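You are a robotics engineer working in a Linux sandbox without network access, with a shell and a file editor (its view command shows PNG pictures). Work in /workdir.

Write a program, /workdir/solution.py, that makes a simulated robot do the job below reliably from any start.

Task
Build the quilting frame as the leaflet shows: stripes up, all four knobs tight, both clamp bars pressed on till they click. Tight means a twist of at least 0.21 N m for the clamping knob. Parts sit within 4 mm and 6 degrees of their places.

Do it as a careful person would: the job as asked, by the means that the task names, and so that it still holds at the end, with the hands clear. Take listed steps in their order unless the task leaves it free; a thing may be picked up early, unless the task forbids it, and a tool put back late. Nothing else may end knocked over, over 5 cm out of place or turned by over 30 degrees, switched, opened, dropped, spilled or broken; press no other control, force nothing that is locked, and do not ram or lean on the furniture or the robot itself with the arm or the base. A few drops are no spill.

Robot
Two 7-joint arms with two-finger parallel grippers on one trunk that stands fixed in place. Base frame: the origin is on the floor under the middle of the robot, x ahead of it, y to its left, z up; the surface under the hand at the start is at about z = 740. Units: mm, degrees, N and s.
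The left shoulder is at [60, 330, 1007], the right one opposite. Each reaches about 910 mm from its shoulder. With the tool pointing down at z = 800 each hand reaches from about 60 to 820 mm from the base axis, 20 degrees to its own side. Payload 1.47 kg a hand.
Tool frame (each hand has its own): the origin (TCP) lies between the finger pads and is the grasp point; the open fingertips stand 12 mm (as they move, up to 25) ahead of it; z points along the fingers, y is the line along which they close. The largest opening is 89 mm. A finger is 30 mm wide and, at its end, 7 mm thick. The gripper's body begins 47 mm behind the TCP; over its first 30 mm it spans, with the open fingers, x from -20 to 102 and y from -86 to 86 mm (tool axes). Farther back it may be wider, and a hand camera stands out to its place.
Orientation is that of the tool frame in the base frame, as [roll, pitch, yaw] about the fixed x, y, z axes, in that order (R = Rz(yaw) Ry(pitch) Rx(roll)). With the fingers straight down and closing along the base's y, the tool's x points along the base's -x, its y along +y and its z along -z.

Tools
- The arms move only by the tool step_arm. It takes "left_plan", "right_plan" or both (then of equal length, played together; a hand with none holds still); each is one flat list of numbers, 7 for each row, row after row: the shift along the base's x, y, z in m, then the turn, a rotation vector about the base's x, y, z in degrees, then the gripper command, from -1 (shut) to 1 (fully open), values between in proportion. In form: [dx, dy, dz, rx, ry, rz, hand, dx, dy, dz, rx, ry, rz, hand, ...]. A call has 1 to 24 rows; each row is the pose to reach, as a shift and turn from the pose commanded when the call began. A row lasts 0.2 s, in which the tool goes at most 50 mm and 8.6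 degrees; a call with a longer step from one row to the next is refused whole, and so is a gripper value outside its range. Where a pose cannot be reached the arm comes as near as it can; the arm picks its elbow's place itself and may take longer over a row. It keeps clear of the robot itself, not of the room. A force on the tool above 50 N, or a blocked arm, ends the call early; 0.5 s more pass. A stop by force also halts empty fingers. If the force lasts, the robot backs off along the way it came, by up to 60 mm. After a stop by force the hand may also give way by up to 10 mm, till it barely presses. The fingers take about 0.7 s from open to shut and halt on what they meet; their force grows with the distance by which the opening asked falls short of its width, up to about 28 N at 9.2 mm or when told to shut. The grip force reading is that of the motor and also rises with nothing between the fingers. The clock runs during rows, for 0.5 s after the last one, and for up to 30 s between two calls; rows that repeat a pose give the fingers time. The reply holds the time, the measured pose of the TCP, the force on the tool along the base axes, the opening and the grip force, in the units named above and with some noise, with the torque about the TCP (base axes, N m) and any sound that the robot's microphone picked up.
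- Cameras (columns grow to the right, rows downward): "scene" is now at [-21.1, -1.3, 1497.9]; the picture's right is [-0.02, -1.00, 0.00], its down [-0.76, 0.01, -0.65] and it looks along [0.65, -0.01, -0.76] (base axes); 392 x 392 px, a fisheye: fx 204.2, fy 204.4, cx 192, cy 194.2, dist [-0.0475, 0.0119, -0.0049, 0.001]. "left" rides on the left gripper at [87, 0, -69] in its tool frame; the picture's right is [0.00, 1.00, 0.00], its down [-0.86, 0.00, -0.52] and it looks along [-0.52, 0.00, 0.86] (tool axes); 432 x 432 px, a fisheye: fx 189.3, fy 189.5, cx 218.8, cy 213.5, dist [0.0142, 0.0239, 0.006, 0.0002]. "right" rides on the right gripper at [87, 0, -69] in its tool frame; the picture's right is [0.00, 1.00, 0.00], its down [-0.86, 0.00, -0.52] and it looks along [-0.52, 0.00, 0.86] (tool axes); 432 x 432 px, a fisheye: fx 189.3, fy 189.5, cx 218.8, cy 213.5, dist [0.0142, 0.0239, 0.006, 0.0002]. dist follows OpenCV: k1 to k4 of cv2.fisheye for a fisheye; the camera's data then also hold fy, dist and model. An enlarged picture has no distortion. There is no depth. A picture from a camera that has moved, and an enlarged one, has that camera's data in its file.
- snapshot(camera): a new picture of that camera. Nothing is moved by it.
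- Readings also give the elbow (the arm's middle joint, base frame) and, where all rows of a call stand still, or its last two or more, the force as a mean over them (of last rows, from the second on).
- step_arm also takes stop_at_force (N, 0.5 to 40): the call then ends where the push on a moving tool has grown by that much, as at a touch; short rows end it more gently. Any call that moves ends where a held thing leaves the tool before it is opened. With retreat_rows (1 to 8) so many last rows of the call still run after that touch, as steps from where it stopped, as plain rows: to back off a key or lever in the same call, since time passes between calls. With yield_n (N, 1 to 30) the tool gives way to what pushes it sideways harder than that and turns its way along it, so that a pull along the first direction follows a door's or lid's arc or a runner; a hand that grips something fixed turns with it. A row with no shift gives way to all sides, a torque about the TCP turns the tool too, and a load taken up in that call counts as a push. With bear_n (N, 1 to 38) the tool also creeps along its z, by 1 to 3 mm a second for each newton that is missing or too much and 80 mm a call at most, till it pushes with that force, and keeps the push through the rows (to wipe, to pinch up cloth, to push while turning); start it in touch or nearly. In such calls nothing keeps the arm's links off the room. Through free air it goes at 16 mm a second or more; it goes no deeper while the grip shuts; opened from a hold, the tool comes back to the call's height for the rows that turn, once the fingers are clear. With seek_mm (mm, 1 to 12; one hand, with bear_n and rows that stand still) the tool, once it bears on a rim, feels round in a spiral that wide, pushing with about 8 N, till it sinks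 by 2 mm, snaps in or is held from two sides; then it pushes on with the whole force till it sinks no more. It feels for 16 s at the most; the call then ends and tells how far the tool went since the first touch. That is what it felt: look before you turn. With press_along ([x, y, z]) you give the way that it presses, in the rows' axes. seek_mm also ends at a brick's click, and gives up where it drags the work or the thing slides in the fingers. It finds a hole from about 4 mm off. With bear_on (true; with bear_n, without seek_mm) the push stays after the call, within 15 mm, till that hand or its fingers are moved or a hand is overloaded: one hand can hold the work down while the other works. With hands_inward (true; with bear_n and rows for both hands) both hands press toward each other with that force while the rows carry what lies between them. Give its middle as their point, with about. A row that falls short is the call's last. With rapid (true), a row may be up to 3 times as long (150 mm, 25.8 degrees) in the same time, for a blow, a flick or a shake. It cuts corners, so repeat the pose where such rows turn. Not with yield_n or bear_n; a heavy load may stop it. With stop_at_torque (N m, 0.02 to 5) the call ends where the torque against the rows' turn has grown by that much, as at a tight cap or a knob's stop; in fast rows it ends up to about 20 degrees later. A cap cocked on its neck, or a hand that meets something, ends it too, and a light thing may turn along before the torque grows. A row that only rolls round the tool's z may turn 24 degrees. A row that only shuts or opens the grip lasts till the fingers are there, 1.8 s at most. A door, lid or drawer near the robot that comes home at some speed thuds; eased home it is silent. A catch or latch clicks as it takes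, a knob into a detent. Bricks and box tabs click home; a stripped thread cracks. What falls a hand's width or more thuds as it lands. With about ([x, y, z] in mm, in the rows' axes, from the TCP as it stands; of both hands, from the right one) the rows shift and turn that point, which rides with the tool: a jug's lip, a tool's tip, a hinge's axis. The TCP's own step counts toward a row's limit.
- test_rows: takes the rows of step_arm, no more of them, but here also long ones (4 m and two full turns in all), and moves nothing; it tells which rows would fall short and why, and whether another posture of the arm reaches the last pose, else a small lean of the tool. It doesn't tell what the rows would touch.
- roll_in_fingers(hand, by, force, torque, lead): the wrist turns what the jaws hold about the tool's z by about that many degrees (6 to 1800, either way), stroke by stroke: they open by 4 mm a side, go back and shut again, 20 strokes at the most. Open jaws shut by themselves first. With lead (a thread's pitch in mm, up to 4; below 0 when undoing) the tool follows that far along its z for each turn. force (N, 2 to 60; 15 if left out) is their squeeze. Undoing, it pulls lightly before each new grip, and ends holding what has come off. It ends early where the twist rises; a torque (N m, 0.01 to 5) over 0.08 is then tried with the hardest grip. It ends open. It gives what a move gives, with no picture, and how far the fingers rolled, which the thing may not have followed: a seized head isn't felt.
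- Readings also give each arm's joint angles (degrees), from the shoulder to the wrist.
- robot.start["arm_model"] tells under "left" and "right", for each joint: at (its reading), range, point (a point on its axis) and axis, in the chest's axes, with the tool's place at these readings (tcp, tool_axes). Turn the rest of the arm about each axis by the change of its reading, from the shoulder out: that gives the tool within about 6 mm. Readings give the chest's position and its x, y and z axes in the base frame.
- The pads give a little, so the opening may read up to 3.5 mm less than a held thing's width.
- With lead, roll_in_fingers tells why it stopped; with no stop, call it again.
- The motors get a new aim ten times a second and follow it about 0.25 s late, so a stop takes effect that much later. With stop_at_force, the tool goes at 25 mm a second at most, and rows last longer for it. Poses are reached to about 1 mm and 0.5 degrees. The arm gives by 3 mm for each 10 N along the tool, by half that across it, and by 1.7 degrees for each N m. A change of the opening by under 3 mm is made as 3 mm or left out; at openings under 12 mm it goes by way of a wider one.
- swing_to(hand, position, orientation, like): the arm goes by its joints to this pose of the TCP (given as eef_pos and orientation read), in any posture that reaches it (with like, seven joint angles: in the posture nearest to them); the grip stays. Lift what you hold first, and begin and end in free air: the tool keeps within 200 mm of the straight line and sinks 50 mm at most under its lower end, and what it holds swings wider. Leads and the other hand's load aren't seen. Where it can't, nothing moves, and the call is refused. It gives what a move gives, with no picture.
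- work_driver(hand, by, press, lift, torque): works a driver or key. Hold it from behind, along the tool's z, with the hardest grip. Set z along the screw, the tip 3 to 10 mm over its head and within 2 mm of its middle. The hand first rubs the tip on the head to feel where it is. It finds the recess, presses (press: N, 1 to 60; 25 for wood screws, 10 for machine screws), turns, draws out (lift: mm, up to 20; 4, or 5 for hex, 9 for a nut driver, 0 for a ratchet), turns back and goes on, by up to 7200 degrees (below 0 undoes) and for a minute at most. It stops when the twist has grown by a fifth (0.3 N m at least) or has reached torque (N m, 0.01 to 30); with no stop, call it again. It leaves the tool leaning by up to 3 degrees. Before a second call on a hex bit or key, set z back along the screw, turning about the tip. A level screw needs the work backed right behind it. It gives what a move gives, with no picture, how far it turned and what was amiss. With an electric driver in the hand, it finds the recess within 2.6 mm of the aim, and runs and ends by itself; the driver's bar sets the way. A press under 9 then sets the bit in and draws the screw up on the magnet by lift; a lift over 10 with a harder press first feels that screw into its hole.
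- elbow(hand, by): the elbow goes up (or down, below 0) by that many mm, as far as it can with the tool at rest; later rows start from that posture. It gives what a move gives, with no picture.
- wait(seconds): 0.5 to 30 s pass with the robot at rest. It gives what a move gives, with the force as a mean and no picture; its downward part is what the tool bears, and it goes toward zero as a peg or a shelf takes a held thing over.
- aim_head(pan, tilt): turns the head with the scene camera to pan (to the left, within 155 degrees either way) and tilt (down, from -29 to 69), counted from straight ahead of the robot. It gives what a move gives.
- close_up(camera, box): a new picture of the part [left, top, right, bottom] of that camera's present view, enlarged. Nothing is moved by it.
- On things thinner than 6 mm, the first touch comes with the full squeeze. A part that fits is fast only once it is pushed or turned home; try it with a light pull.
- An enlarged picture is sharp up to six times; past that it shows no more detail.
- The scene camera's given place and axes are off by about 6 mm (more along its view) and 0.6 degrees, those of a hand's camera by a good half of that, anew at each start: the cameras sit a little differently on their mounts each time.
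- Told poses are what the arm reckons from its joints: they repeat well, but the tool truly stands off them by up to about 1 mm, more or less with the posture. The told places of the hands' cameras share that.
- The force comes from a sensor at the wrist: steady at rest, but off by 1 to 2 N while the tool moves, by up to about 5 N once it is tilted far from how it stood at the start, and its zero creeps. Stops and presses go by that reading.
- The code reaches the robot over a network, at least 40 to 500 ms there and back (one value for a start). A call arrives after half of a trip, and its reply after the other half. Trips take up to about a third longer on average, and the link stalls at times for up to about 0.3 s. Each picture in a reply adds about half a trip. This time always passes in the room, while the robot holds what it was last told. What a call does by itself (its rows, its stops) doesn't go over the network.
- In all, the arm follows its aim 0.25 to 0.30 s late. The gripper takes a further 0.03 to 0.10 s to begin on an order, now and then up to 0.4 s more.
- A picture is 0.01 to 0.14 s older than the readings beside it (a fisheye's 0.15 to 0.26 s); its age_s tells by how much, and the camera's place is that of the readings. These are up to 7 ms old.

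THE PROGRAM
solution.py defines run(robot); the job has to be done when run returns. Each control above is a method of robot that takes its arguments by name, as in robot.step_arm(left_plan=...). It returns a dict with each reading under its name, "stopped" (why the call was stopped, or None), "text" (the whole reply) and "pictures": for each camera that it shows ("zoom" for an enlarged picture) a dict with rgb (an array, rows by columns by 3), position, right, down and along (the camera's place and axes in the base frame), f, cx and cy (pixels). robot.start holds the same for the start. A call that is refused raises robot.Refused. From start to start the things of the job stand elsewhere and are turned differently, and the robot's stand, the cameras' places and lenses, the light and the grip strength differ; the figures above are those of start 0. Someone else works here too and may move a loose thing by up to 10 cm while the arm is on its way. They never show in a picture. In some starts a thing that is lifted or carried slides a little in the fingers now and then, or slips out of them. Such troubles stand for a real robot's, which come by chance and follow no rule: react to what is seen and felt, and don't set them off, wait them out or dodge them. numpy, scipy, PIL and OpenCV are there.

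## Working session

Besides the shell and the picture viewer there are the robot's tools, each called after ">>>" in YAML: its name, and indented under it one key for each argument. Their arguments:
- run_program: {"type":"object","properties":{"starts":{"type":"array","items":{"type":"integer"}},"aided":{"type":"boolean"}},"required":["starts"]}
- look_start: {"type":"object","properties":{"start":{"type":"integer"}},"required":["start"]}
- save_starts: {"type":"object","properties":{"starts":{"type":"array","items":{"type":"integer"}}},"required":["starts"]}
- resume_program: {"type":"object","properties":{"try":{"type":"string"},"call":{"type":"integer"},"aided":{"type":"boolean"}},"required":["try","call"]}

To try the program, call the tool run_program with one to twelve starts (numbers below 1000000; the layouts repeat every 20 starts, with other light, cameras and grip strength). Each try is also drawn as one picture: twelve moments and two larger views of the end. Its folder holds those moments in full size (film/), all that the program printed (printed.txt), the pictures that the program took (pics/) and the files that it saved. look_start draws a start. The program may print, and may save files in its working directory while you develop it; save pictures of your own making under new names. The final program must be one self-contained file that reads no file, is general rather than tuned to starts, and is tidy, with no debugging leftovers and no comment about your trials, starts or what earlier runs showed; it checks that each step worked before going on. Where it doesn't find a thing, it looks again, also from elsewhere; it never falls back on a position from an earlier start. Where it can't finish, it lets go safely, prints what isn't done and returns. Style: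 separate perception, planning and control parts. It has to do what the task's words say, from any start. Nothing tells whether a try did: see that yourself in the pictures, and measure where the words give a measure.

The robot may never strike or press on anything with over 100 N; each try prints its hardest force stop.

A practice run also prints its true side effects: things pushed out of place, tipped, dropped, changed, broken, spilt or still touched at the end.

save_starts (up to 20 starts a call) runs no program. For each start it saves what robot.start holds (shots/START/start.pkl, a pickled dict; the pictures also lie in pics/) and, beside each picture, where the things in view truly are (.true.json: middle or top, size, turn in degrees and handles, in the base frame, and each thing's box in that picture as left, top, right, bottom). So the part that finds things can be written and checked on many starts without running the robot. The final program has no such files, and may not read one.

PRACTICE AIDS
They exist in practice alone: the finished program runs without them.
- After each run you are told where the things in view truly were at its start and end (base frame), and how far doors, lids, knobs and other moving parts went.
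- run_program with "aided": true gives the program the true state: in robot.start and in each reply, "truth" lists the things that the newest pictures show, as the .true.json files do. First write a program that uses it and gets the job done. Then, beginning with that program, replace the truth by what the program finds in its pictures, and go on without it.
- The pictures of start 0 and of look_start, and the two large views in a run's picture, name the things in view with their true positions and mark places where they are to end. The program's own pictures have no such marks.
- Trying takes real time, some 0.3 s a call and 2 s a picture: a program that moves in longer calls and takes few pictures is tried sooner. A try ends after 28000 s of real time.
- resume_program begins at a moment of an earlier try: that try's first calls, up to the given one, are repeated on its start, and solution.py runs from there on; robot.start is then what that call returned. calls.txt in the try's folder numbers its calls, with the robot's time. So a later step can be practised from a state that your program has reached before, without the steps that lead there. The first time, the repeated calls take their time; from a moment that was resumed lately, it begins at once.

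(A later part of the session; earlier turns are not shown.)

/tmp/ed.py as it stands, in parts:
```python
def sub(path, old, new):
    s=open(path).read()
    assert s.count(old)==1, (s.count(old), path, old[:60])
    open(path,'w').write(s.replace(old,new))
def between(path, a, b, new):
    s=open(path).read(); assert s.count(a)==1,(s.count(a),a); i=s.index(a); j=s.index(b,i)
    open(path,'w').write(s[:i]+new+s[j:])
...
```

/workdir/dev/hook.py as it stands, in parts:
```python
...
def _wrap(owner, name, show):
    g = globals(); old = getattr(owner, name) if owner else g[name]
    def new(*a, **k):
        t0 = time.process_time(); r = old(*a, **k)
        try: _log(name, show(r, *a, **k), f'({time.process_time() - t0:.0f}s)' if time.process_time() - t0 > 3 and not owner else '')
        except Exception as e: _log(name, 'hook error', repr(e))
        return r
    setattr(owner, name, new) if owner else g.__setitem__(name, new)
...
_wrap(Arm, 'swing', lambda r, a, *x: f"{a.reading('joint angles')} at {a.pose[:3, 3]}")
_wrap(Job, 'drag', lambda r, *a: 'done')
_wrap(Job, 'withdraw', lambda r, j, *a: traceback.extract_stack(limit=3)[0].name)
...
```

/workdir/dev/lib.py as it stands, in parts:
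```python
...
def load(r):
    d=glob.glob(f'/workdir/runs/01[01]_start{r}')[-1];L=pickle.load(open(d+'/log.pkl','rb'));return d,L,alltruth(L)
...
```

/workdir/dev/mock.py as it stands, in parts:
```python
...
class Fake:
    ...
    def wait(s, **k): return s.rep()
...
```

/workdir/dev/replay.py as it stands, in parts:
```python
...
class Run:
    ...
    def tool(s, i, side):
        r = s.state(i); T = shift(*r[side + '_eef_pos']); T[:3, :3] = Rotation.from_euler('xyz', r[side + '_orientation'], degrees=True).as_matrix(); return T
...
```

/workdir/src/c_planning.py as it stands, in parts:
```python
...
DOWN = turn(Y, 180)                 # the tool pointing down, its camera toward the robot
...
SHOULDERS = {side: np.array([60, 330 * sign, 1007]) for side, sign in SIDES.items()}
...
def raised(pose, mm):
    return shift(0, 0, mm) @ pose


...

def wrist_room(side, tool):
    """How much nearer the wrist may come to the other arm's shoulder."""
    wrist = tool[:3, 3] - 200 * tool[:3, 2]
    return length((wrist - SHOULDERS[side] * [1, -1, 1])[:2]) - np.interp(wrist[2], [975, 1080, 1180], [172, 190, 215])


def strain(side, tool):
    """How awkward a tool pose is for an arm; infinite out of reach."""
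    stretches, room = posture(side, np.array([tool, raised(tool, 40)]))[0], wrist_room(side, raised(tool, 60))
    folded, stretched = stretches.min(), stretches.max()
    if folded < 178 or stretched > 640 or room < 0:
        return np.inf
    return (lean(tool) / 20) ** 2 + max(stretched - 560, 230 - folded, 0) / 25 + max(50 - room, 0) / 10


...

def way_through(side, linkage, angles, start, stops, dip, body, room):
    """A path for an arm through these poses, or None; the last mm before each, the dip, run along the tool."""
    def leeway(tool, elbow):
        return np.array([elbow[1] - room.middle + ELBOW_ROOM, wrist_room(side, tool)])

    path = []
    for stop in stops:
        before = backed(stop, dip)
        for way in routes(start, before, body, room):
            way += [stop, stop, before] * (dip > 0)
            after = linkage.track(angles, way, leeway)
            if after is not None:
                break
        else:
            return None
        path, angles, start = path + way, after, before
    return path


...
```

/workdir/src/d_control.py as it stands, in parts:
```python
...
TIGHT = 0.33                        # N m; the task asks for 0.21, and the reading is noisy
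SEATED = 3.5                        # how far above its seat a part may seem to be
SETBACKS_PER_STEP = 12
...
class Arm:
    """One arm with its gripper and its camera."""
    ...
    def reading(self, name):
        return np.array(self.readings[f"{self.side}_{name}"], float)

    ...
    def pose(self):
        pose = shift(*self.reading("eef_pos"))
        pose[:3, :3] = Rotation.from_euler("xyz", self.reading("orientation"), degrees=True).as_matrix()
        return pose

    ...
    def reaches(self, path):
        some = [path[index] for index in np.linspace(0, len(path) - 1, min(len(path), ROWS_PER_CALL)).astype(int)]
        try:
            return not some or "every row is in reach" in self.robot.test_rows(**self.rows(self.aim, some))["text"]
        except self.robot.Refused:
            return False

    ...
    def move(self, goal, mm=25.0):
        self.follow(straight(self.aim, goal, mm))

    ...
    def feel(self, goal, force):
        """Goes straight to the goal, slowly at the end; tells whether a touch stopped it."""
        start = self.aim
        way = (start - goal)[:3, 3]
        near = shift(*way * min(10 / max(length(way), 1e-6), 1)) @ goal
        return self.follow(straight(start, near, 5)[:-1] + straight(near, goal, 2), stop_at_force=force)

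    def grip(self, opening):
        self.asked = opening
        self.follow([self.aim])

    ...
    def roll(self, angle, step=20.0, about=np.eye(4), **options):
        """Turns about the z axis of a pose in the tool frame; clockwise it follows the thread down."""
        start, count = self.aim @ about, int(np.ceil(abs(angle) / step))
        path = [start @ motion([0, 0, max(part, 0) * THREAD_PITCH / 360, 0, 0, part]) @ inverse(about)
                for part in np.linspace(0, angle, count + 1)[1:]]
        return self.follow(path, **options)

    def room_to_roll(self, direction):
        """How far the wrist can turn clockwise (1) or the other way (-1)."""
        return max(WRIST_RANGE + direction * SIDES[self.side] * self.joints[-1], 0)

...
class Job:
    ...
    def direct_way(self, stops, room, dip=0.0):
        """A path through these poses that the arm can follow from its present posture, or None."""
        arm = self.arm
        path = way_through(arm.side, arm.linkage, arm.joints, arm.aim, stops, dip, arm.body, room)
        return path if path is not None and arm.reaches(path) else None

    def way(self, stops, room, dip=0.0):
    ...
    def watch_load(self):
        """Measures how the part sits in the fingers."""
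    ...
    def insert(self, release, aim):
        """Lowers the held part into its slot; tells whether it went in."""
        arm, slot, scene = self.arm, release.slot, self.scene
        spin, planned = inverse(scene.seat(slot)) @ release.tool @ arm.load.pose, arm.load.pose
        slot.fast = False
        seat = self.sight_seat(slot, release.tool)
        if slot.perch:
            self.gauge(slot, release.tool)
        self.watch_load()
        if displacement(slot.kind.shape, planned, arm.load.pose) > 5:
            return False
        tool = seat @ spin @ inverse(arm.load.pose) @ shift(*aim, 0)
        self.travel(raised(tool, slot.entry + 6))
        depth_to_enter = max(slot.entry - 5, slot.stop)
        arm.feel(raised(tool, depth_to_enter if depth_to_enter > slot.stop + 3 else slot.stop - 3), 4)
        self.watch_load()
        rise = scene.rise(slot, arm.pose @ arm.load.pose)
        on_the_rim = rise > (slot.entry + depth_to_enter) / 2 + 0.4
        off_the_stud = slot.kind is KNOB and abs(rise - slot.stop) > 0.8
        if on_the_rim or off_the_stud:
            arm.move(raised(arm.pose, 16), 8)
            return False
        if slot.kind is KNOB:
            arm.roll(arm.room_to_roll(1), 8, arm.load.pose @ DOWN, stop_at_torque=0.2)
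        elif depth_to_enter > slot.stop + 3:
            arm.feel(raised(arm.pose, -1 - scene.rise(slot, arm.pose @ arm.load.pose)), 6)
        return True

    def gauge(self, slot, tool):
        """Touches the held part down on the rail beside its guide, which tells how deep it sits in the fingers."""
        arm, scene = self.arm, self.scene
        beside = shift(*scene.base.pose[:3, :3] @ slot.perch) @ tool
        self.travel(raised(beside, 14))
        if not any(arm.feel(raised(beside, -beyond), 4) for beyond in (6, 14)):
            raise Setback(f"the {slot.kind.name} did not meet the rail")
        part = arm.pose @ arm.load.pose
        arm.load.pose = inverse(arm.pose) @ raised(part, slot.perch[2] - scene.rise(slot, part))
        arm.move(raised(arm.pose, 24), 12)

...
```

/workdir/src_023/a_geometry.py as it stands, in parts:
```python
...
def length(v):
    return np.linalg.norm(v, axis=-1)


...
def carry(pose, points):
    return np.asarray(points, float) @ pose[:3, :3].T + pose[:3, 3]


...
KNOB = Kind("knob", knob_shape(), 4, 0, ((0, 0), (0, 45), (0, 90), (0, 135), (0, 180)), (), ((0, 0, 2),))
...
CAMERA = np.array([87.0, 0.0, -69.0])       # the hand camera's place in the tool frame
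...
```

```bash
cd /workdir/dev; python3 - <<'E'
from ed import *
sub(C, '''def wrist_room(side, tool):
    """How much nearer the wrist may come to the other arm's shoulder."""
    wrist = tool[:3, 3] - 200 * tool[:3, 2]
    return length((wrist - SHOULDERS[side] * [1, -1, 1])[:2]) - np.interp(wrist[2], [975, 1080, 1180], [172, 190, 215])
''', '''def hand_room(side, tool):
    """How much nearer the wrist and the camera may come to the other arm's shoulder."""
    wrist, camera = carry(tool, [-200 * Z, CAMERA]) - SHOULDERS[side] * [1, -1, 0]
    return min(length(wrist[:2]) - np.interp(wrist[2], [975, 1080, 1180], [172, 190, 215]),
               length(camera[:2]) - np.interp(camera[2], [900, 975], [92, 165]))
''')
sub(C, 'wrist_room(side, raised(tool, 60))', 'hand_room(side, raised(tool, 60))')
sub(C, 'wrist_room(side, tool)])', 'hand_room(side, tool)])')
sub(C, '''def way_through(side, linkage, angles, start, stops, dip, body, room):
    """A path for an arm through these poses, or None; the last mm before each, the dip, run along the tool."""
''', '''def way_through(side, linkage, angles, start, stops, dip, body, room, allowed=lambda path: True):
    """An allowed path for an arm through these poses, or None; the last mm before each, the dip, run along the tool."""
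''')
sub(C, '''            if after is not None:
                break
''', '''            if after is not None and allowed(path + way):
                break
''')
sub(D, '''        path = way_through(arm.side, arm.linkage, arm.joints, arm.aim, stops, dip, arm.body, room)
        return path if path is not None and arm.reaches(path) else None
''', '''        return way_through(arm.side, arm.linkage, arm.joints, arm.aim, stops, dip, arm.body, room, arm.reaches)
''')
between(D, '''        depth_to_enter = max(slot.entry - 5, slot.stop)
''', '''    def gauge(self, slot, tool):''', '''        return self.start_thread(slot, tool) if slot.kind is KNOB else self.slide_in(slot, tool)

    def slide_in(self, slot, tool):
        """Lowers the held part from just above its guide; its height then tells whether it has entered."""
        arm, scene = self.arm, self.scene
        depth_to_enter = max(slot.entry - 5, slot.stop)
        goes_deeper = depth_to_enter > slot.stop + 3
        arm.feel(raised(tool, depth_to_enter if goes_deeper else slot.stop - 3), 4)
        self.watch_load()
        rise = scene.rise(slot, arm.pose @ arm.load.pose)
        if rise > (slot.entry + depth_to_enter) / 2 + 0.4:
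            arm.move(raised(arm.pose, 16), 8)
            return False
        if goes_deeper:
            arm.feel(raised(arm.pose, -1 - rise), 6)
        return True

    def start_thread(self, slot, tool):
        """Sets the held knob on its stud; it has caught if a light pull takes up the weight of the leg."""
        arm = self.arm
        own_weight = arm.weigh()
        arm.feel(raised(tool, slot.stop - 3), 4)
        touch = arm.pose
        for mm in (4, 8):
            arm.move(raised(touch, mm), 4)
            if arm.weigh() - own_weight > LEG_WEIGHT / 2:
                arm.feel(touch, 4)
                arm.roll(arm.room_to_roll(1), 8, arm.load.pose @ DOWN, stop_at_torque=0.2)
                return True
        arm.move(raised(touch, 16), 8)
        return False

''')
sub(D, '''    def grip(self, opening):
''', '''    def weigh(self):
        """The downward force on the tool at rest."""
        self.readings.update(self.robot.wait(seconds=1))
        return -self.reading("mean force")[2]

    def grip(self, opening):
''')
sub(D, '''SEATED = 3.5 ''', '''LEG_WEIGHT = 0.8                    # N, with the rails that lie on it
SEATED = 3.5 ''')
sub(H, '''_wrap(Job, 'drag',''', '''_wrap(Arm, 'weigh', lambda r, a: f"{r:.2f} at {a.pose[:3, 3]}")
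_wrap(Job, 'drag',''')
E
cat ed.py; cd ..; ./mk.sh dev/hook.py; awk 'length>120' src/*.py; grep -n "wrist_room" -r src dev/*.py; grep -n "def insert" -A62 src/d_control.py; cat dev/mock.py
```

```text
def sub(path, old, new):
    s=open(path).read()
    assert s.count(old)==1, (s.count(old), path, old[:60])
    open(path,'w').write(s.replace(old,new))
def between(path, a, b, new):
    s=open(path).read(); assert s.count(a)==1,(s.count(a),a); i=s.index(a); j=s.index(b,i)
    open(path,'w').write(s[:i]+new+s[j:])
A,B,C,D=('/workdir/src/'+n for n in ('a_geometry.py','b_perception.py','c_planning.py','d_control.py'))
H='/workdir/dev/hook.py'
2176 solution.py
dev/exp201.py:22:                out.append(f"z{z}: r{m.group(1)} {'other' if 'other' in m.group(2) else m.group(2)[:18]} d{d:.0f} cam{length((carry(tool, CAMERA) - sh)[:2]):.0f} room{wrist_room('left', tool):.0f}")
600:    def insert(self, release, aim):
601-        """Lowers the held part into its slot; tells whether it went in."""
602-        arm, slot, scene = self.arm, release.slot, self.scene
603-        spin, planned = inverse(scene.seat(slot)) @ release.tool @ arm.load.pose, arm.load.pose
604-        slot.fast = False
605-        seat = self.sight_seat(slot, release.tool)
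606-        if slot.perch:
607-            self.gauge(slot, release.tool)
608-        self.watch_load()
609-        if displacement(slot.kind.shape, planned, arm.load.pose) > 5:
610-            return False
611-        tool = seat @ spin @ inverse(arm.load.pose) @ shift(*aim, 0)
612-        self.travel(raised(tool, slot.entry + 6))
613-        return self.start_thread(slot, tool) if slot.kind is KNOB else self.slide_in(slot, tool)
614-
615-    def slide_in(self, slot, tool):
616-        """Lowers the held part from just above its guide; its height then tells whether it has entered."""
617-        arm, scene = self.arm, self.scene
618-        depth_to_enter = max(slot.entry - 5, slot.stop)
619-        goes_deeper = depth_to_enter > slot.stop + 3
620-        arm.feel(raised(tool, depth_to_enter if goes_deeper else slot.stop - 3), 4)
621-        self.watch_load()
622-        rise = scene.rise(slot, arm.pose @ arm.load.pose)
623-        if rise > (slot.entry + depth_to_enter) / 2 + 0.4:
624-            arm.move(raised(arm.pose, 16), 8)
625-            return False
626-        if goes_deeper:
627-            arm.feel(raised(arm.pose, -1 - rise), 6)
628-        return True
629-
630-    def start_thread(self, slot, tool):
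631-        """Sets the held knob on its stud; it has caught if a light pull takes up the weight of the leg."""
632-        arm = self.arm
633-        own_weight = arm.weigh()
634-        arm.feel(raised(tool, slot.stop - 3), 4)
635-        touch = arm.pose
636-        for mm in (4, 8):
637-            arm.move(raised(touch, mm), 4)
638-            if arm.weigh() - own_weight > LEG_WEIGHT / 2:
639-                arm.feel(touch, 4)
640-                arm.roll(arm.room_to_roll(1), 8, arm.load.pose @ DOWN, stop_at_torque=0.2)
641-                return True
642-        arm.move(raised(touch, 16), 8)
643-        return False
644-
645-    def gauge(self, slot, tool):
646-        """Touches the held part down on the rail beside its guide, which tells how deep it sits in the fingers."""
647-        arm, scene = self.arm, self.scene
648-        beside = shift(*scene.base.pose[:3, :3] @ slot.perch) @ tool
649-        self.travel(raised(beside, 14))
650-        if not any(arm.feel(raised(beside, -beyond), 4) for beyond in (6, 14)):
651-            raise Setback(f"the {slot.kind.name} did not meet the rail")
652-        part = arm.pose @ arm.load.pose
653-        arm.load.pose = inverse(arm.pose) @ raised(part, slot.perch[2] - scene.rise(slot, part))
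654-        arm.move(raised(arm.pose, 24), 12)
655-
656-    def secure(self, part, slot):
657-        """Brings a part that has entered its slot home."""
658-        if slot.fast and self.scene.rise(slot, part.pose) < SEATED:
659-            return
660-        if part.kind is KNOB:
661-            self.screw_down(part, slot)
662-        elif part.kind is BAR:
"""Kinematics-only dry run of the job on made-up layouts."""
from lib import *
import lib, multiprocessing as mp, traceback, builtins
START = pickle.load(open('/workdir/shots/13/start.pkl', 'rb'))
class Fake:
    class Refused(Exception): pass
    def __init__(s, n):
        s.start = pickle.load(open(f'/workdir/shots/{n % 20}/start.pkl', 'rb')); st = s.start
        s.L = {d: Linkage(st['arm_model'][d], pose_from(st['chest position'], st['chest axes'])) for d in SIDES}
        s.F = {d: Linkage(st['arm_model'][d], pose_from(st['chest position'], st['chest axes'])) for d in SIDES}
        for d in SIDES: s.F[d].limits = np.array(st['arm_model'][d]['range'])
        s.q = {d: np.array(st[d + '_joint angles']) for d in SIDES}; s.op = {d: 89 for d in SIDES}; s.width = 20; s.log = []; s.elbow = 0; s.swings = 0; s.calls = 0
        s.start.update(s.rep())
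    def rep(s):
        r = {'stopped': None, 'text': 'every row is in reach snap'}
        for d in SIDES:
            T = s.L[d].chain(s.q[d])[0]
            r.update({d + '_eef_pos': T[:3, 3], d + '_orientation': Rotation.from_matrix(T[:3, :3]).as_euler('xyz', degrees=True), d + '_joint angles': s.q[d], d + '_opening': s.op[d], d + '_ft_force': [0, 0, 0], d + '_wrist_torque': -T[:3, 2] * getattr(s, 'tw', 0)})
        return r
    def test_rows(s, **k): return {'text': 'every row is in reach'}
    def wait(s, **k): return s.rep()
    def step_arm(s, **k):
        d = 'left' if 'left_plan' in k else 'right'; rows = np.array(k[d + '_plan']).reshape(-1, 7); T = s.L[d].chain(s.q[d])[0]; s.calls += 1
        path = [placed(motion(np.r_[0, 0, 0, r[3:6]]) @ T, T[:3, 3] + 1000 * r[:3]) for r in rows]
        if k.get('stop_at_torque', 1) < 0.16: path = path[:len(path) // 2]
        for p in path:
            q = s.F[d].track(s.q[d], [p], lambda t, e: np.ones(1))
            if q is None: s.log.append(f'SHORT[{[f.name for f in traceback.extract_stack()[-5:-2]]} {s.q[d].round()}]'); break
            s.q[d] = q
            if d == 'right' and s.swings > 1: s.elbow = min(s.elbow, s.L[d].chain(q)[1][3, 1])
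        o = (rows[-1, 6] + 1) * 44.5; s.op[d] = o if o > 1 else s.width
        r = s.rep(); s.tw = 0.5 if 'stop_at_torque' in k and k['stop_at_torque'] < 0.16 else getattr(s, 'tw', 0) * (o < 1)
        if s.tw and 'stop_at_torque' in k: r['stopped'] = 'torque'
        if 'stop_at_force' in k and traceback.extract_stack()[-4].name in ('press_down', 'drag', '<genexpr>'): r['stopped'] = 'force'
        return r
    def swing_to(s, hand, position, orientation, like):
        G = shift(*position); G[:3, :3] = Rotation.from_euler('xyz', orientation, degrees=True).as_matrix()
        s.q[hand] = s.F[hand].track(np.array(like), straight(s.L[hand].chain(np.array(like))[0], G) + [G], lambda t, e: np.ones(1)); s.swings += 1
        return s.rep()
def layout(n):
    g = np.random.default_rng(n); B = shift(g.uniform(410, 575 if n < 1000 else 445), g.uniform(-180, 32 if n < 1000 else -90), 759) @ turn(Z, g.uniform(-3, 3))
    sc = Scene(Thing(BASE, B)); sc.mat = Thing(MAT, B @ shift(-45, 0, -11)); sc.props = [Thing(LEAFLET, B @ shift(165, g.uniform(-100, 100), -19))]
    def put(kind, x, y, yaw=0, lay=(0, 0), floor=748):
        floor = 740 if x < -208 else floor
        p = carry(B, [x, y, 0]); return Thing(kind, shift(p[0], p[1], 0) @ lying(kind, lay, heading(B[:3, 0]) + yaw, floor), 1)
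    def free(t, m=6):
        return not any(min(depth(pl, t.shape.points).min() for pl in o.shape.solids) < m for o in sc.things()) and t.position[0] > B[0, 3] - 218 and abs(t.position[1] - B[1, 3]) < 460 and t.shape.points[:, 0].max() < B[0, 3] + 150
    for s in (1, -1):
        sc.loose += [put(LEG, -15, 190 * s), put(LEG, 60, 190 * s), put(SHORT_RAIL, -5, 250 * s), put(LONG_RAIL, -45, 310 * s)]
        sc.props.append(put(REST, -25, 375 * s))
    def scatter(make):
        for _ in range(300):
            t = make()
            if free(t): sc.loose.append(t); return
        raise SystemExit('no room')
    for k in range(4): scatter(lambda: put(KNOB, g.uniform(-215, -110), g.uniform(-240, 240 if n < 1000 or k else -80), g.uniform(0, 360), (0, g.choice([0, 0, 0, 0, 0, 48, 90] if n < 1000 or k else [0, 48, 90]))))
    for s in (1, -1):
        if g.random() < 0.45: sc.loose.append(put(BAR, -25, 375 * s, floor=754))
        else: scatter(lambda: put(BAR, g.uniform(-100, 60), s * g.uniform(380, 450), g.uniform(-30, 30), (g.choice([39, -39, 90, -90, 180]), 0)))
    for _ in range(2):
        t = sc.loose[g.integers(12)]; sc.loose.remove(t)
        for _ in range(40):
            u = Thing(t.kind, placed(turn(Z, g.uniform(-30, 30)) @ t.pose, t.position + [*g.uniform(-70, 70, 2), 0]), 1)
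            if free(u): t = u; break
        sc.loose.append(t)
    return sc
def settle(part):
    t = tilt(part.pose); rests = {BAR: (0, 90, 180) if part.position[2] > 830 else (39, 90, 180), KNOB: (0, 48, 90, 180)}.get(part.kind, (0, 90, 180))
    lim = {BAR: (30, 121) if part.position[2] > 830 else (59, 121), KNOB: (25, 75, 112)}.get(part.kind, (65, 115))
    goal = rests[int(np.searchsorted(lim, t))]; floor = part.shape.points[:, 2].min() - 1.5
    axis = np.cross(Z, part.pose[:3, 2]) if t > 0.5 else part.pose[:3, 0]
    part.pose = placed(turn(axis, goal - t) @ part.pose, part.position); part.pose = raised(part.pose, floor - part.shape.points[:, 2].min())
def one(n):
    robot = Fake(n); out = []; G = vars(lib)
    G['print'] = lambda *a: out.append('!' + str(a[0]))
    G['pin_down'] = lambda v, t, *a: Thing(t.kind, t.pose, 1); G['fit_resting'] = lambda v, t, o: t.pose; G['support'] = lambda *a: (1, 1); G['refine'] = lambda v, s, p, *a: p
    G['fit_held'] = lambda v, t, l, o: (l.pose, 1); G['fit_frame'] = lambda v, s, p, *a: (p, 1); G['best_fit'] = lambda v, s, st, *a: (st[0], 1)
    G['calibrate'] = lambda close, base: (np.eye(4), base.pose) if len(close) >= 3 else None
    class J(Job):
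        def survey(j):
            j.scene = layout(n); j.m = j.scene.mat.position[1]
            for side in SIDES: j.use(side); j.calibrate_camera()
        def take(j, part, slot, v):
            out.append(part.kind.name[:2] + j.arm.side[0] + (f'{tilt(part.pose):.0f}' if tilt(part.pose) > 3 else '')); j.cur = part; super().take(part, slot, v)
        def drag(j, p): out.append('DRAG' + p.kind.name + str((inverse(j.scene.base.pose) @ p.pose)[:2, 3].round()) + str(round(tilt(p.pose)))); super().drag(p)
        def gauge(j, *a):
            h = j.arm.load.pose; super().gauge(*a); j.arm.load.pose = h
        def set_down(j, r):
            p = super().set_down(r); out.append(f'v{tilt(p.pose):.0f}' + 'T' * int(p.position[2] > 830)); settle(p); return p
        def withdraw(j, *a):
            if traceback.extract_stack(limit=2)[0].name == 'way': out.append('~')
            super().withdraw(*a)
    Arm.close_ups = lambda a, *x, **k: [0]; Arm.snapshot = lambda a: 0; Arm.overhead = lambda a, p: 0
    if not hasattr(Scene, 'rise0'):
        Scene.rise0 = Scene.rise
        Scene.rise = lambda s, slot, p: max(Scene.rise0(s, slot, p), slot.stop if sys._getframe(1).f_code.co_name == 'insert' else -99)
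    job = J(robot); grip = Arm.grip
    def g(a, o):
        f = sys._getframe(1); robot.width = f.f_locals['grasp'].width if f.f_code.co_name == 'take' else 30; grip(a, o)
    Arm.grip = g; t0 = time.time()
    try: ok = job.build(); job.finish()
    except Exception: ok = traceback.format_exc()[-300:]
    Arm.grip = grip
    return f"{n} {ok} base {job.scene.base.position[:2].round()} elbow room {robot.elbow - job.m + 600:.0f} swings {robot.swings} {time.time() - t0:.0f}s: " + ' '.join(o for o in out if len(o) != 3 or o[0] == 'v')[:260] + ' ' + ' '.join(robot.log)[:300]
if __name__ == '__main__':
    a = [int(x) for x in sys.argv[1:]]
    with mp.Pool(2) as p:
        for l in p.imap(one, range(*a) if len(a) == 2 and a[1] > a[0] else a): builtins.print(l, flush=True)
```

```bash
cd /workdir/dev; python3 - <<'E'
from ed import *
M='/workdir/dev/mock.py'
sub(M, "co_name == 'insert'", "co_name == 'slide_in'")
sub(M, "    if not hasattr(Scene, 'rise0'):", "    Arm.weigh = lambda a: float('mm' in sys._getframe(1).f_locals)\n    if not hasattr(Scene, 'rise0'):")
E
cat lib.py | head -20; export OMP_NUM_THREADS=1 OPENBLAS_NUM_THREADS=1; timeout 280 python3 mock.py 0 20 2>&1 | cut -c1-200; timeout 280 python3 mock.py 1000 1016 2>&1 | cut -c1-260
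```

```text
import sys,time;sys.path.insert(0,'/workdir/dev')
from util import *
import pickle,glob
exec(open('/workdir/src/a_geometry.py').read());exec(open('/workdir/src/b_perception.py').read());exec(open('/workdir/src/c_planning.py').read());exec(open('/workdir/src/d_control.py').read())
np.set_printoptions(precision=2,suppress=True,linewidth=200)
NAMES={'frame base':BASE,'frame leg':LEG,'short rail':SHORT_RAIL,'striped long rail':LONG_RAIL,'clamping knob':KNOB,'clamp bar':BAR,'bar rest':REST,'red project board':MAT,'quilting frame leaflet':LEAFLET}
_init=View.__init__
def _keep(self,rgb,*a,**k): self.rgb=rgb;_init(self,rgb,*a,**k)
View.__init__=_keep
def toolpose(l):
    T=np.eye(4);T[:3,:3]=l['R'];T[:3,3]=l['p'];return T
def alltruth(L):
    T={}
    for l in L:
        for t in l['truth'] or []: T[(t['name'],tuple(np.round(np.array(t['centre'])/6)))]=t
    return [t for t in T.values() if t['name'] in NAMES]
def draw(view,things,rgb=None,s=1.5,others=()):
    if rgb is None:
        rgb=view.rgb
    im=cv2.resize((np.sqrt(rgb[:,:,::-1]/255)*255).astype(np.uint8),None,fx=s,fy=s,interpolation=cv2.INTER_CUBIC)
0 True base [ 515. -123.] elbow room 320 swings 22 18s: ~ knl48 v10 knl90 v0 clr180 v90T clr90 v0T 
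1 True base [494.  21.] elbow room 207 swings 22 13s:  
2 True base [ 453. -117.] elbow room 275 swings 24 24s: ~ knr90 v60 knl48 v0 knr90 v50 knr48 v10 
3 True base [ 424. -130.] elbow room 199 swings 24 15s: ~ ~ ~ ~ v0 ~ ~ 
4 True base [566. -72.] elbow room 244 swings 24 17s: knl90 v30 knl48 cll180 v90T cll90 v0T clr90 v0T 
5 True base [543.  -9.] elbow room 237 swings 22 17s: knr90 v20 knr90 v0 cll39 v0T 
6 True base [ 499. -107.] elbow room 236 swings 23 19s: knr48 v40 knl48 v10 clr90 v0T cll180 v90T clr90 v0T 
7 True base [513.  10.] elbow room 234 swings 27 19s: knr48 v0 clr90 v0T cll90 v0T 
8 True base [464.  29.] elbow room 182 swings 24 21s: knr90 v30 knr48 v0 knr48 v10 cll180 v90T cll90 v0T 
9 True base [ 554. -119.] elbow room 295 swings 25 21s: ~ knr90 v0 knr90 v30 knr48 v10 knl48 v20 clr180 v90T clr90 v0T 
10 True base [ 568. -136.] elbow room 264 swings 24 16s: ~ ~ ~ knr48 knr90 v0 ~ knl48 v10 ~ clr39 v0T ~ 
11 True base [431. -74.] elbow room 230 swings 24 21s: ~ knl48 v10 clr180 v90T clr90 v0T cll180 v90T clr90 v0T 
12 True base [451.  21.] elbow room 212 swings 22 14s: v0 
13 True base [553.   1.] elbow room 225 swings 19 18s: knl48 knl48 v20 cll39 v0T 
14 True base [ 547. -103.] elbow room 177 swings 24 18s: knr48 v0 ~ knr90 v20 
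15 True base [524.  -7.] elbow room 239 swings 25 19s: knl90 v40 knl48 v10 cll90 v0T 
16 True base [504. -89.] elbow room 319 swings 23 21s: knl48 v0 knl90 v50 knl48 v10 cll90 v0T clr39 v0T 
17 True base [ 549. -146.] elbow room 272 swings 19 19s: ~ ~ ~ knr48 v0 ~ cll90 v0T 
18 True base [476. -28.] elbow room 274 swings 23 19s: knl90 v20 knl48 v20 cll90 v0T 
19 True base [479.  16.] elbow room 211 swings 26 19s: knr90 v20 knl48 v10 cll39 clr39 v0T 
1000 True base [ 428. -126.] elbow room 275 swings 19 15s: ~ ~ knl48 v20 v0 
1001 True base [ 431. -179.] elbow room 295 swings 15 22s: ~ knr90 v20 v0 v0 v0 ~ 
1002 True base [ 423. -148.] elbow room 213 swings 22 18s: ~ ~ ~ ~ knr90 v10 ~ v0 ~ 
1003 True base [ 417. -157.] elbow room 239 swings 19 16s: ~ ~ knr90 v20 knr48 ~ clr90 v0T ~ 
1004 True base [ 410. -168.] elbow room 270 swings 20 21s: ~ ~ ~ knr90 v30 ~ knl48 v0 v0 clr90 v0T ~ cll39 v0T 
1005 True base [413. -96.] elbow room 311 swings 21 20s: knl90 v60 knl90 v0 knl48 v10 clr90 v0T 
1006 True base [ 422. -126.] elbow room 206 swings 22 19s: ~ ~ knr48 v0 v0 clr39 cll180 v90T clr90 v0T 
1007 True base [ 412. -107.] elbow room 247 swings 26 26s: knr90 v60 knr48 v10 knr90 ~ v20 v0 cll90 v0T 
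1008 True base [ 416. -107.] elbow room 252 swings 19 14s: v0 
1009 True base [ 412. -151.] elbow room 275 swings 32 25s: ~ ~ ~ ~ !Setback: the right hand has no way to take a knob. ~ knl90 v40 knr48 v10 v0 ~ clr180 v90T clr90 v0T ~ cll90 v0T 
1010 True base [ 413. -132.] elbow room 260 swings 22 19s: ~ ~ ~ !Setback: the right hand has no way to take a knob. ~ knl48 ~ ~ v0 ~ 
1011 True base [ 420. -129.] elbow room 272 swings 32 24s: ~ ~ knr90 v50 knr48 v0 knl48 v10 knr48 v40 knl48 v0 v0 ~ clr39 v0T 
1012 True base [ 421. -110.] elbow room 220 swings 22 18s: knr90 v60 knr48 v0 v0 clr39 v0T 
1013 True base [ 438. -173.] elbow room 308 swings 19 20s: v0 ~ knr90 ~ v40 knr90 v10 knr48 knr48 v10 ~ clr90 v0T ~ 
1014 True base [ 425. -127.] elbow room 231 swings 21 17s: ~ ~ v0 ~ cll180 v90T clr90 ~ v0T SHORT[['set_down', 'set_down', 'move'] [ 68.  91.   3.  17. -66. 144.  32.]]
1015 True base [ 423. -125.] elbow room 304 swings 26 18s: ~ ~ v0 clr90 v0T ~ cll39 v0T 
```

>>> run_program:
  starts: [201,205,209,210,211,212,213,215]

```text
start 201: the program ran to its end; ended at 3131 s after 2055 calls; force stops 0; side effects: none; picture: runs/031_start201/film.png
truly, at the start (base frame, mm): frame base middle [437.0, -65.0, 759.0], turned 87.0 degrees; frame leg middle [484.0, 104.0, 802.0], turned -91.0 degrees; frame leg middle [477.0, -276.0, 802.0], turned -91.0 degrees; frame leg middle [409.0, 105.0, 802.0], turned -91.0 degrees; frame leg middle [402.0, -274.0, 802.0], turned -91.0 degrees; short rail middle [420.0, 165.0, 754.0], turned -1.0 degrees; striped long rail middle [382.0, 226.0, 754.0], turned -1.0 degrees; short rail middle [411.0, -335.0, 754.0], turned -1.0 degrees; striped long rail middle [370.0, -394.0, 754.0], turned -1.0 degrees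; clamping knob middle [275.0, -210.0, 756.0], turned 72.0 degrees; clamping knob middle [345.0, -263.0, 756.0], turned 126.0 degrees; clamping knob middle [231.0, 48.0, 756.0], turned 28.0 degrees; clamping knob middle [221.0, -151.0, 756.0], turned 59.0 degrees; clamp bar middle [463.0, 307.0, 763.0], turned -12.0 degrees; clamp bar middle [438.0, -490.0, 756.0], turned -24.0 degrees; bar rest middle [403.0, 291.0, 755.0], turned -91.0 degrees
truly, at the end (base frame, mm): frame base middle [438.0, -65.0, 759.0], turned 87.0 degrees; frame leg middle [515.0, 46.0, 808.0], turned -94.0 degrees; frame leg middle [504.0, -184.0, 808.0], turned -94.0 degrees; frame leg middle [372.0, 53.0, 808.0], turned -94.0 degrees; frame leg middle [360.0, -176.0, 808.0], turned -93.0 degrees; short rail middle [443.0, 50.0, 835.0], turned -3.0 degrees; striped long rail middle [365.0, -61.0, 847.0], turned -93.0 degrees; short rail middle [432.0, -180.0, 835.0], turned -3.0 degrees; striped long rail middle [509.0, -69.0, 847.0], turned 87.0 degrees; clamping knob middle [360.0, -176.0, 861.0], turned 152.0 degrees; clamping knob middle [504.0, -184.0, 861.0], turned -33.0 degrees; clamping knob middle [372.0, 53.0, 861.0], turned 161.0 degrees; clamping knob middle [515.0, 46.0, 861.0], turned -155.0 degrees; clamp bar middle [365.0, -61.0, 855.0], turned -93.0 degrees; clamp bar middle [509.0, -69.0, 855.0], turned 87.0 degrees; bar rest middle [389.0, -459.0, 755.0], turned -91.0 degrees
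#2055 The quilting frame is built.

start 205: the program ran to its end; ended at 1930 s after 1395 calls; force stops 0; side effects: none; picture: runs/031_start205/film.png
truly, at the start (base frame, mm): frame base middle [518.0, -37.0, 759.0], turned -89.0 degrees; frame leg middle [576.0, 153.0, 802.0], turned -89.0 degrees; frame leg middle [580.0, -227.0, 802.0], turned -89.0 degrees; frame leg middle [501.0, 152.0, 802.0], turned -89.0 degrees; frame leg middle [505.0, -228.0, 802.0], turned -89.0 degrees; short rail middle [566.0, 221.0, 754.0], turned 175.0 degrees; striped long rail middle [470.0, 272.0, 754.0], turned 1.0 degrees; short rail middle [516.0, -287.0, 754.0], turned 1.0 degrees; striped long rail middle [542.0, -336.0, 754.0], turned -177.0 degrees; clamping knob middle [307.0, -117.0, 753.0], turned -69.0 degrees; clamping knob middle [376.0, -47.0, 756.0], turned 151.0 degrees; clamping knob middle [322.0, -51.0, 756.0], turned -90.0 degrees; clamping knob middle [334.0, -229.0, 756.0], turned -169.0 degrees; clamp bar middle [489.0, 370.0, 756.0], turned 161.0 degrees; clamp bar middle [501.0, -458.0, 751.0], turned 177.0 degrees; bar rest middle [489.0, 337.0, 755.0], turned -89.0 degrees
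truly, at the end (base frame, mm): frame base middle [520.0, -35.0, 759.0], turned -90.0 degrees; frame leg middle [591.0, 81.0, 808.0], turned -90.0 degrees; frame leg middle [593.0, -149.0, 808.0], turned -91.0 degrees; frame leg middle [448.0, 79.0, 808.0], turned -91.0 degrees; frame leg middle [449.0, -150.0, 808.0], turned -89.0 degrees; short rail middle [519.0, 80.0, 835.0], turned -179.0 degrees; striped long rail middle [448.0, -35.0, 847.0], turned -89.0 degrees; short rail middle [522.0, -151.0, 835.0], turned 0.0 degrees; striped long rail middle [592.0, -35.0, 847.0], turned -89.0 degrees; clamping knob middle [449.0, -150.0, 861.0], turned 119.0 degrees; clamping knob middle [591.0, 81.0, 861.0], turned 47.0 degrees; clamping knob middle [448.0, 79.0, 861.0], turned 50.0 degrees; clamping knob middle [593.0, -149.0, 861.0], turned -34.0 degrees; clamp bar middle [448.0, -35.0, 855.0], turned 91.0 degrees; clamp bar middle [592.0, -35.0, 855.0], turned 91.0 degrees; bar rest middle [489.0, 337.0, 755.0], turned -89.0 degrees
#1395 The quilting frame is built.

start 209: the program ran to its end; ended at 2266 s after 1469 calls; force stops 0; side effects: none; picture: runs/031_start209/film.png
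truly, at the start (base frame, mm): frame base middle [516.0, -103.0, 759.0], turned -92.0 degrees; frame leg middle [581.0, 85.0, 802.0], turned -92.0 degrees; frame leg middle [571.0, -294.0, 802.0], turned -92.0 degrees; frame leg middle [506.0, 87.0, 802.0], turned -92.0 degrees; frame leg middle [496.0, -292.0, 802.0], turned -92.0 degrees; short rail middle [518.0, 147.0, 754.0], turned -2.0 degrees; striped long rail middle [480.0, 208.0, 754.0], turned -2.0 degrees; short rail middle [504.0, -353.0, 754.0], turned -2.0 degrees; striped long rail middle [463.0, -412.0, 754.0], turned -2.0 degrees; clamping knob middle [325.0, -6.0, 756.0], turned 43.0 degrees; clamping knob middle [330.0, 90.0, 756.0], turned -14.0 degrees; clamping knob middle [414.0, -304.0, 756.0], turned 133.0 degrees; clamping knob middle [324.0, -207.0, 756.0], turned 31.0 degrees; clamp bar middle [537.0, 327.0, 750.0], turned 16.0 degrees; clamp bar middle [459.0, -543.0, 748.0], turned -164.0 degrees; bar rest middle [502.0, 273.0, 755.0], turned -92.0 degrees
truly, at the end (base frame, mm): frame base middle [514.0, -102.0, 759.0], turned -93.0 degrees; frame leg middle [592.0, 9.0, 808.0], turned -95.0 degrees; frame leg middle [580.0, -221.0, 808.0], turned -92.0 degrees; frame leg middle [448.0, 16.0, 808.0], turned -94.0 degrees; frame leg middle [436.0, -213.0, 808.0], turned -94.0 degrees; short rail middle [519.0, 13.0, 835.0], turned -2.0 degrees; striped long rail middle [442.0, -98.0, 847.0], turned -93.0 degrees; short rail middle [508.0, -216.0, 835.0], turned -3.0 degrees; striped long rail middle [586.0, -106.0, 847.0], turned 87.0 degrees; clamping knob middle [448.0, 16.0, 861.0], turned 175.0 degrees; clamping knob middle [592.0, 9.0, 861.0], turned 43.0 degrees; clamping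 knob middle [580.0, -221.0, 861.0], turned -114.0 degrees; clamping knob middle [436.0, -213.0, 861.0], turned 120.0 degrees; clamp bar middle [442.0, -98.0, 855.0], turned -93.0 degrees; clamp bar middle [586.0, -106.0, 855.0], turned 87.0 degrees; bar rest middle [481.0, -477.0, 755.0], turned -92.0 degrees
#1469 The quilting frame is built.

start 210: the program ran to its end; ended at 1879 s after 1342 calls; force stops 0; side effects: none; picture: runs/031_start210/film.png
truly, at the start (base frame, mm): frame base middle [563.0, -45.0, 759.0], turned -90.0 degrees; frame leg middle [622.0, 146.0, 802.0], turned -90.0 degrees; frame leg middle [624.0, -234.0, 802.0], turned -90.0 degrees; frame leg middle [547.0, 145.0, 802.0], turned -90.0 degrees; frame leg middle [549.0, -235.0, 802.0], turned -90.0 degrees; short rail middle [557.0, 205.0, 754.0], turned 0.0 degrees; striped long rail middle [590.0, 259.0, 754.0], turned 2.0 degrees; short rail middle [546.0, -297.0, 754.0], turned -177.0 degrees; striped long rail middle [520.0, -355.0, 754.0], turned 0.0 degrees; clamping knob middle [375.0, -70.0, 756.0], turned 31.0 degrees; clamping knob middle [386.0, -305.0, 756.0], turned 111.0 degrees; clamping knob middle [446.0, -220.0, 756.0], turned -21.0 degrees; clamping knob middle [364.0, 39.0, 756.0], turned 60.0 degrees; clamp bar middle [524.0, 312.0, 764.0], turned 177.0 degrees; clamp bar middle [445.0, -436.0, 762.0], turned 13.0 degrees; bar rest middle [535.0, 330.0, 755.0], turned -90.0 degrees
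truly, at the end (base frame, mm): frame base middle [564.0, -43.0, 759.0], turned -89.0 degrees; frame leg middle [635.0, 73.0, 808.0], turned -91.0 degrees; frame leg middle [637.0, -157.0, 808.0], turned -90.0 degrees; frame leg middle [491.0, 71.0, 808.0], turned -90.0 degrees; frame leg middle [493.0, -159.0, 808.0], turned -90.0 degrees; short rail middle [563.0, 72.0, 835.0], turned 1.0 degrees; striped long rail middle [636.0, -42.0, 847.0], turned -89.0 degrees; short rail middle [565.0, -158.0, 835.0], turned -180.0 degrees; striped long rail middle [492.0, -45.0, 847.0], turned 91.0 degrees; clamping knob middle [635.0, 73.0, 861.0], turned -132.0 degrees; clamping knob middle [493.0, -159.0, 861.0], turned -109.0 degrees; clamping knob middle [637.0, -157.0, 861.0], turned -133.0 degrees; clamping knob middle [491.0, 71.0, 861.0], turned -156.0 degrees; clamp bar middle [636.0, -42.0, 855.0], turned 91.0 degrees; clamp bar middle [492.0, -45.0, 855.0], turned 91.0 degrees; bar rest middle [535.0, 330.0, 755.0], turned -90.0 degrees
#1342 The quilting frame is built.

start 211: the program ran to its end; ended at 1810 s after 1077 calls; force stops 0; side effects: none; picture: runs/031_start211/film.png
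truly, at the start (base frame, mm): frame base middle [415.0, -82.0, 759.0], turned -88.0 degrees; frame leg middle [468.0, 110.0, 802.0], turned -88.0 degrees; frame leg middle [482.0, -270.0, 802.0], turned -88.0 degrees; frame leg middle [393.0, 107.0, 802.0], turned -88.0 degrees; frame leg middle [407.0, -273.0, 802.0], turned -88.0 degrees; short rail middle [401.0, 167.0, 754.0], turned 2.0 degrees; striped long rail middle [358.0, 226.0, 754.0], turned 2.0 degrees; short rail middle [419.0, -332.0, 754.0], turned 2.0 degrees; striped long rail middle [382.0, -394.0, 754.0], turned 2.0 degrees; clamping knob middle [275.0, -2.0, 756.0], turned -70.0 degrees; clamping knob middle [241.0, 121.0, 756.0], turned -42.0 degrees; clamping knob middle [217.0, -128.0, 756.0], turned 33.0 degrees; clamping knob middle [240.0, -208.0, 756.0], turned 142.0 degrees; clamp bar middle [483.0, 297.0, 758.0], turned -11.0 degrees; clamp bar middle [463.0, -494.0, 756.0], turned 134.0 degrees; red project board middle [370.0, -84.0, 744.0], turned -88.0 degrees
truly, at the end (base frame, mm): frame base middle [416.0, -82.0, 759.0], turned -88.0 degrees; frame leg middle [484.0, 35.0, 808.0], turned -89.0 degrees; frame leg middle [491.0, -195.0, 808.0], turned -90.0 degrees; frame leg middle [340.0, 31.0, 808.0], turned -179.0 degrees; frame leg middle [347.0, -199.0, 808.0], turned -89.0 degrees; short rail middle [413.0, 33.0, 835.0], turned 1.0 degrees; striped long rail middle [488.0, -80.0, 847.0], turned -89.0 degrees; short rail middle [419.0, -197.0, 835.0], turned 2.0 degrees; striped long rail middle [344.0, -85.0, 847.0], turned 92.0 degrees; clamping knob middle [484.0, 35.0, 861.0], turned -174.0 degrees; clamping knob middle [340.0, 31.0, 861.0], turned 61.0 degrees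; clamping knob middle [347.0, -199.0, 861.0], turned 168.0 degrees; clamping knob middle [491.0, -195.0, 861.0], turned -137.0 degrees; clamp bar middle [488.0, -80.0, 855.0], turned -89.0 degrees; clamp bar middle [344.0, -85.0, 855.0], turned -88.0 degrees; bar rest middle [376.0, 292.0, 755.0], turned -88.0 degrees
#1077 The quilting frame is built.

start 212: the program ran to its end; ended at 1940 s after 1276 calls; force stops 0; side effects: none; picture: runs/031_start212/film.png
truly, at the start (base frame, mm): frame base middle [505.0, -19.0, 759.0], turned -89.0 degrees; frame leg middle [563.0, 172.0, 802.0], turned -89.0 degrees; frame leg middle [567.0, -208.0, 802.0], turned -89.0 degrees; frame leg middle [488.0, 171.0, 802.0], turned -89.0 degrees; frame leg middle [492.0, -209.0, 802.0], turned -89.0 degrees; short rail middle [497.0, 231.0, 754.0], turned 1.0 degrees; striped long rail middle [457.0, 291.0, 754.0], turned 1.0 degrees; short rail middle [502.0, -269.0, 754.0], turned 1.0 degrees; striped long rail middle [463.0, -329.0, 754.0], turned 1.0 degrees; clamping knob middle [350.0, 146.0, 756.0], turned -110.0 degrees; clamping knob middle [327.0, -114.0, 756.0], turned -21.0 degrees; clamping knob middle [369.0, 197.0, 756.0], turned 167.0 degrees; clamping knob middle [318.0, -285.0, 756.0], turned 178.0 degrees; clamp bar middle [422.0, 360.0, 764.0], turned -18.0 degrees; clamp bar middle [552.0, -392.0, 764.0], turned -13.0 degrees; bar rest middle [476.0, 356.0, 755.0], turned -89.0 degrees
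truly, at the end (base frame, mm): frame base middle [504.0, -19.0, 759.0], turned -91.0 degrees; frame leg middle [578.0, 95.0, 808.0], turned -92.0 degrees; frame leg middle [574.0, -135.0, 808.0], turned -91.0 degrees; frame leg middle [434.0, 97.0, 808.0], turned -93.0 degrees; frame leg middle [431.0, -133.0, 808.0], turned -92.0 degrees; short rail middle [506.0, 96.0, 835.0], turned -1.0 degrees; striped long rail middle [432.0, -17.0, 847.0], turned -91.0 degrees; short rail middle [502.0, -134.0, 835.0], turned -1.0 degrees; striped long rail middle [576.0, -20.0, 847.0], turned 89.0 degrees; clamping knob middle [434.0, 97.0, 861.0], turned -32.0 degrees; clamping knob middle [431.0, -133.0, 861.0], turned 79.0 degrees; clamping knob middle [578.0, 95.0, 861.0], turned -1.0 degrees; clamping knob middle [574.0, -135.0, 861.0], turned 72.0 degrees; clamp bar middle [432.0, -17.0, 855.0], turned -91.0 degrees; clamp bar middle [576.0, -20.0, 855.0], turned 89.0 degrees; bar rest middle [476.0, 356.0, 755.0], turned -89.0 degrees
#64 Setback: the leg has left the fingers.
#966 Setback: the fingers did not close on the knob.
#978 Setback: a knob is not where it was.
#1017 Setback: the knob has left the fingers.
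#1050 Setback: the knob can't be made out in the fingers.
#1276 The quilting frame is built.

start 213: the program ran to its end; ended at 1879 s after 1259 calls; force stops 0; side effects: none; picture: runs/031_start213/film.png
truly, at the start (base frame, mm): frame base middle [423.0, -163.0, 759.0], turned -89.0 degrees; frame leg middle [480.0, 28.0, 802.0], turned -89.0 degrees; frame leg middle [486.0, -352.0, 802.0], turned -89.0 degrees; frame leg middle [405.0, 27.0, 802.0], turned -89.0 degrees; frame leg middle [411.0, -353.0, 802.0], turned -89.0 degrees; short rail middle [456.0, 95.0, 754.0], turned -5.0 degrees; striped long rail middle [262.0, 183.0, 754.0], turned 91.0 degrees; short rail middle [315.0, -415.0, 754.0], turned -5.0 degrees; striped long rail middle [383.0, -473.0, 754.0], turned 1.0 degrees; clamping knob middle [299.0, -208.0, 756.0], turned -7.0 degrees; clamping knob middle [211.0, -21.0, 753.0], turned -93.0 degrees; clamping knob middle [214.0, -274.0, 753.0], turned -87.0 degrees; clamping knob middle [266.0, -131.0, 756.0], turned 86.0 degrees; clamp bar middle [500.0, 225.0, 758.0], turned -174.0 degrees; clamp bar middle [478.0, -577.0, 754.0], turned -135.0 degrees; bar rest middle [392.0, 212.0, 755.0], turned -89.0 degrees
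truly, at the end (base frame, mm): frame base middle [424.0, -162.0, 759.0], turned -89.0 degrees; frame leg middle [494.0, -46.0, 808.0], turned -91.0 degrees; frame leg middle [497.0, -276.0, 808.0], turned -90.0 degrees; frame leg middle [350.0, -48.0, 808.0], turned -180.0 degrees; frame leg middle [354.0, -277.0, 808.0], turned -90.0 degrees; short rail middle [422.0, -47.0, 835.0], turned 1.0 degrees; striped long rail middle [352.0, -163.0, 847.0], turned 91.0 degrees; short rail middle [425.0, -277.0, 835.0], turned 1.0 degrees; striped long rail middle [496.0, -161.0, 847.0], turned 91.0 degrees; clamping knob middle [497.0, -276.0, 861.0], turned 36.0 degrees; clamping knob middle [350.0, -48.0, 861.0], turned 87.0 degrees; clamping knob middle [354.0, -277.0, 861.0], turned 130.0 degrees; clamping knob middle [494.0, -46.0, 861.0], turned -13.0 degrees; clamp bar middle [352.0, -163.0, 855.0], turned 91.0 degrees; clamp bar middle [496.0, -161.0, 855.0], turned -89.0 degrees; bar rest middle [404.0, -538.0, 755.0], turned -89.0 degrees
#686 Setback: the knob can't be made out in the fingers.
#798 Setback: the fingers did not close on the knob.
#813 Setback: a knob is not where it was.
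#837 Setback: the right hand has no way to take a knob.
#860 Setback: the left hand can't get at a knob.
#875 Setback: the right hand can't get at a knob.
#895 Setback: the left hand can't get at a knob.
#912 Setback: the right hand can't get at a knob.
#930 Setback: the left hand can't get at a knob.
#976 Setback: a knob is not where it was.
#1259 The quilting frame is built.

start 215: the program ran to its end; ended at 1637 s after 986 calls; force stops 0; side effects: none; picture: runs/031_start215/film.png
truly, at the start (base frame, mm): frame base middle [564.0, -71.0, 759.0], turned -89.0 degrees; frame leg middle [621.0, 120.0, 802.0], turned -89.0 degrees; frame leg middle [627.0, -260.0, 802.0], turned -89.0 degrees; frame leg middle [546.0, 118.0, 802.0], turned -89.0 degrees; frame leg middle [552.0, -261.0, 802.0], turned -89.0 degrees; short rail middle [555.0, 179.0, 754.0], turned 1.0 degrees; striped long rail middle [590.0, 229.0, 754.0], turned 177.0 degrees; short rail middle [563.0, -321.0, 754.0], turned 1.0 degrees; striped long rail middle [524.0, -382.0, 754.0], turned 1.0 degrees; clamping knob middle [411.0, 96.0, 756.0], turned 177.0 degrees; clamping knob middle [390.0, 150.0, 756.0], turned -49.0 degrees; clamping knob middle [412.0, -306.0, 756.0], turned 90.0 degrees; clamping knob middle [435.0, -163.0, 756.0], turned 93.0 degrees; clamp bar middle [614.0, 346.0, 757.0], turned -15.0 degrees; clamp bar middle [565.0, -480.0, 757.0], turned -147.0 degrees; red project board middle [519.0, -72.0, 744.0], turned -89.0 degrees
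truly, at the end (base frame, mm): frame base middle [565.0, -71.0, 759.0], turned -89.0 degrees; frame leg middle [635.0, 45.0, 808.0], turned -91.0 degrees; frame leg middle [639.0, -185.0, 808.0], turned -90.0 degrees; frame leg middle [491.0, 42.0, 808.0], turned -90.0 degrees; frame leg middle [495.0, -187.0, 808.0], turned -90.0 degrees; short rail middle [563.0, 44.0, 835.0], turned 1.0 degrees; striped long rail middle [493.0, -73.0, 847.0], turned 91.0 degrees; short rail middle [566.0, -186.0, 835.0], turned 1.0 degrees; striped long rail middle [637.0, -70.0, 847.0], turned 91.0 degrees; clamping knob middle [491.0, 42.0, 861.0], turned -104.0 degrees; clamping knob middle [635.0, 45.0, 861.0], turned 54.0 degrees; clamping knob middle [639.0, -185.0, 861.0], turned -134.0 degrees; clamping knob middle [495.0, -187.0, 861.0], turned 67.0 degrees; clamp bar middle [493.0, -73.0, 855.0], turned 91.0 degrees; clamp bar middle [637.0, -70.0, 855.0], turned -89.0 degrees; bar rest middle [533.0, 303.0, 755.0], turned -89.0 degrees
#186 Setback: a short rail is not where it was.
#986 The quilting frame is built.
```

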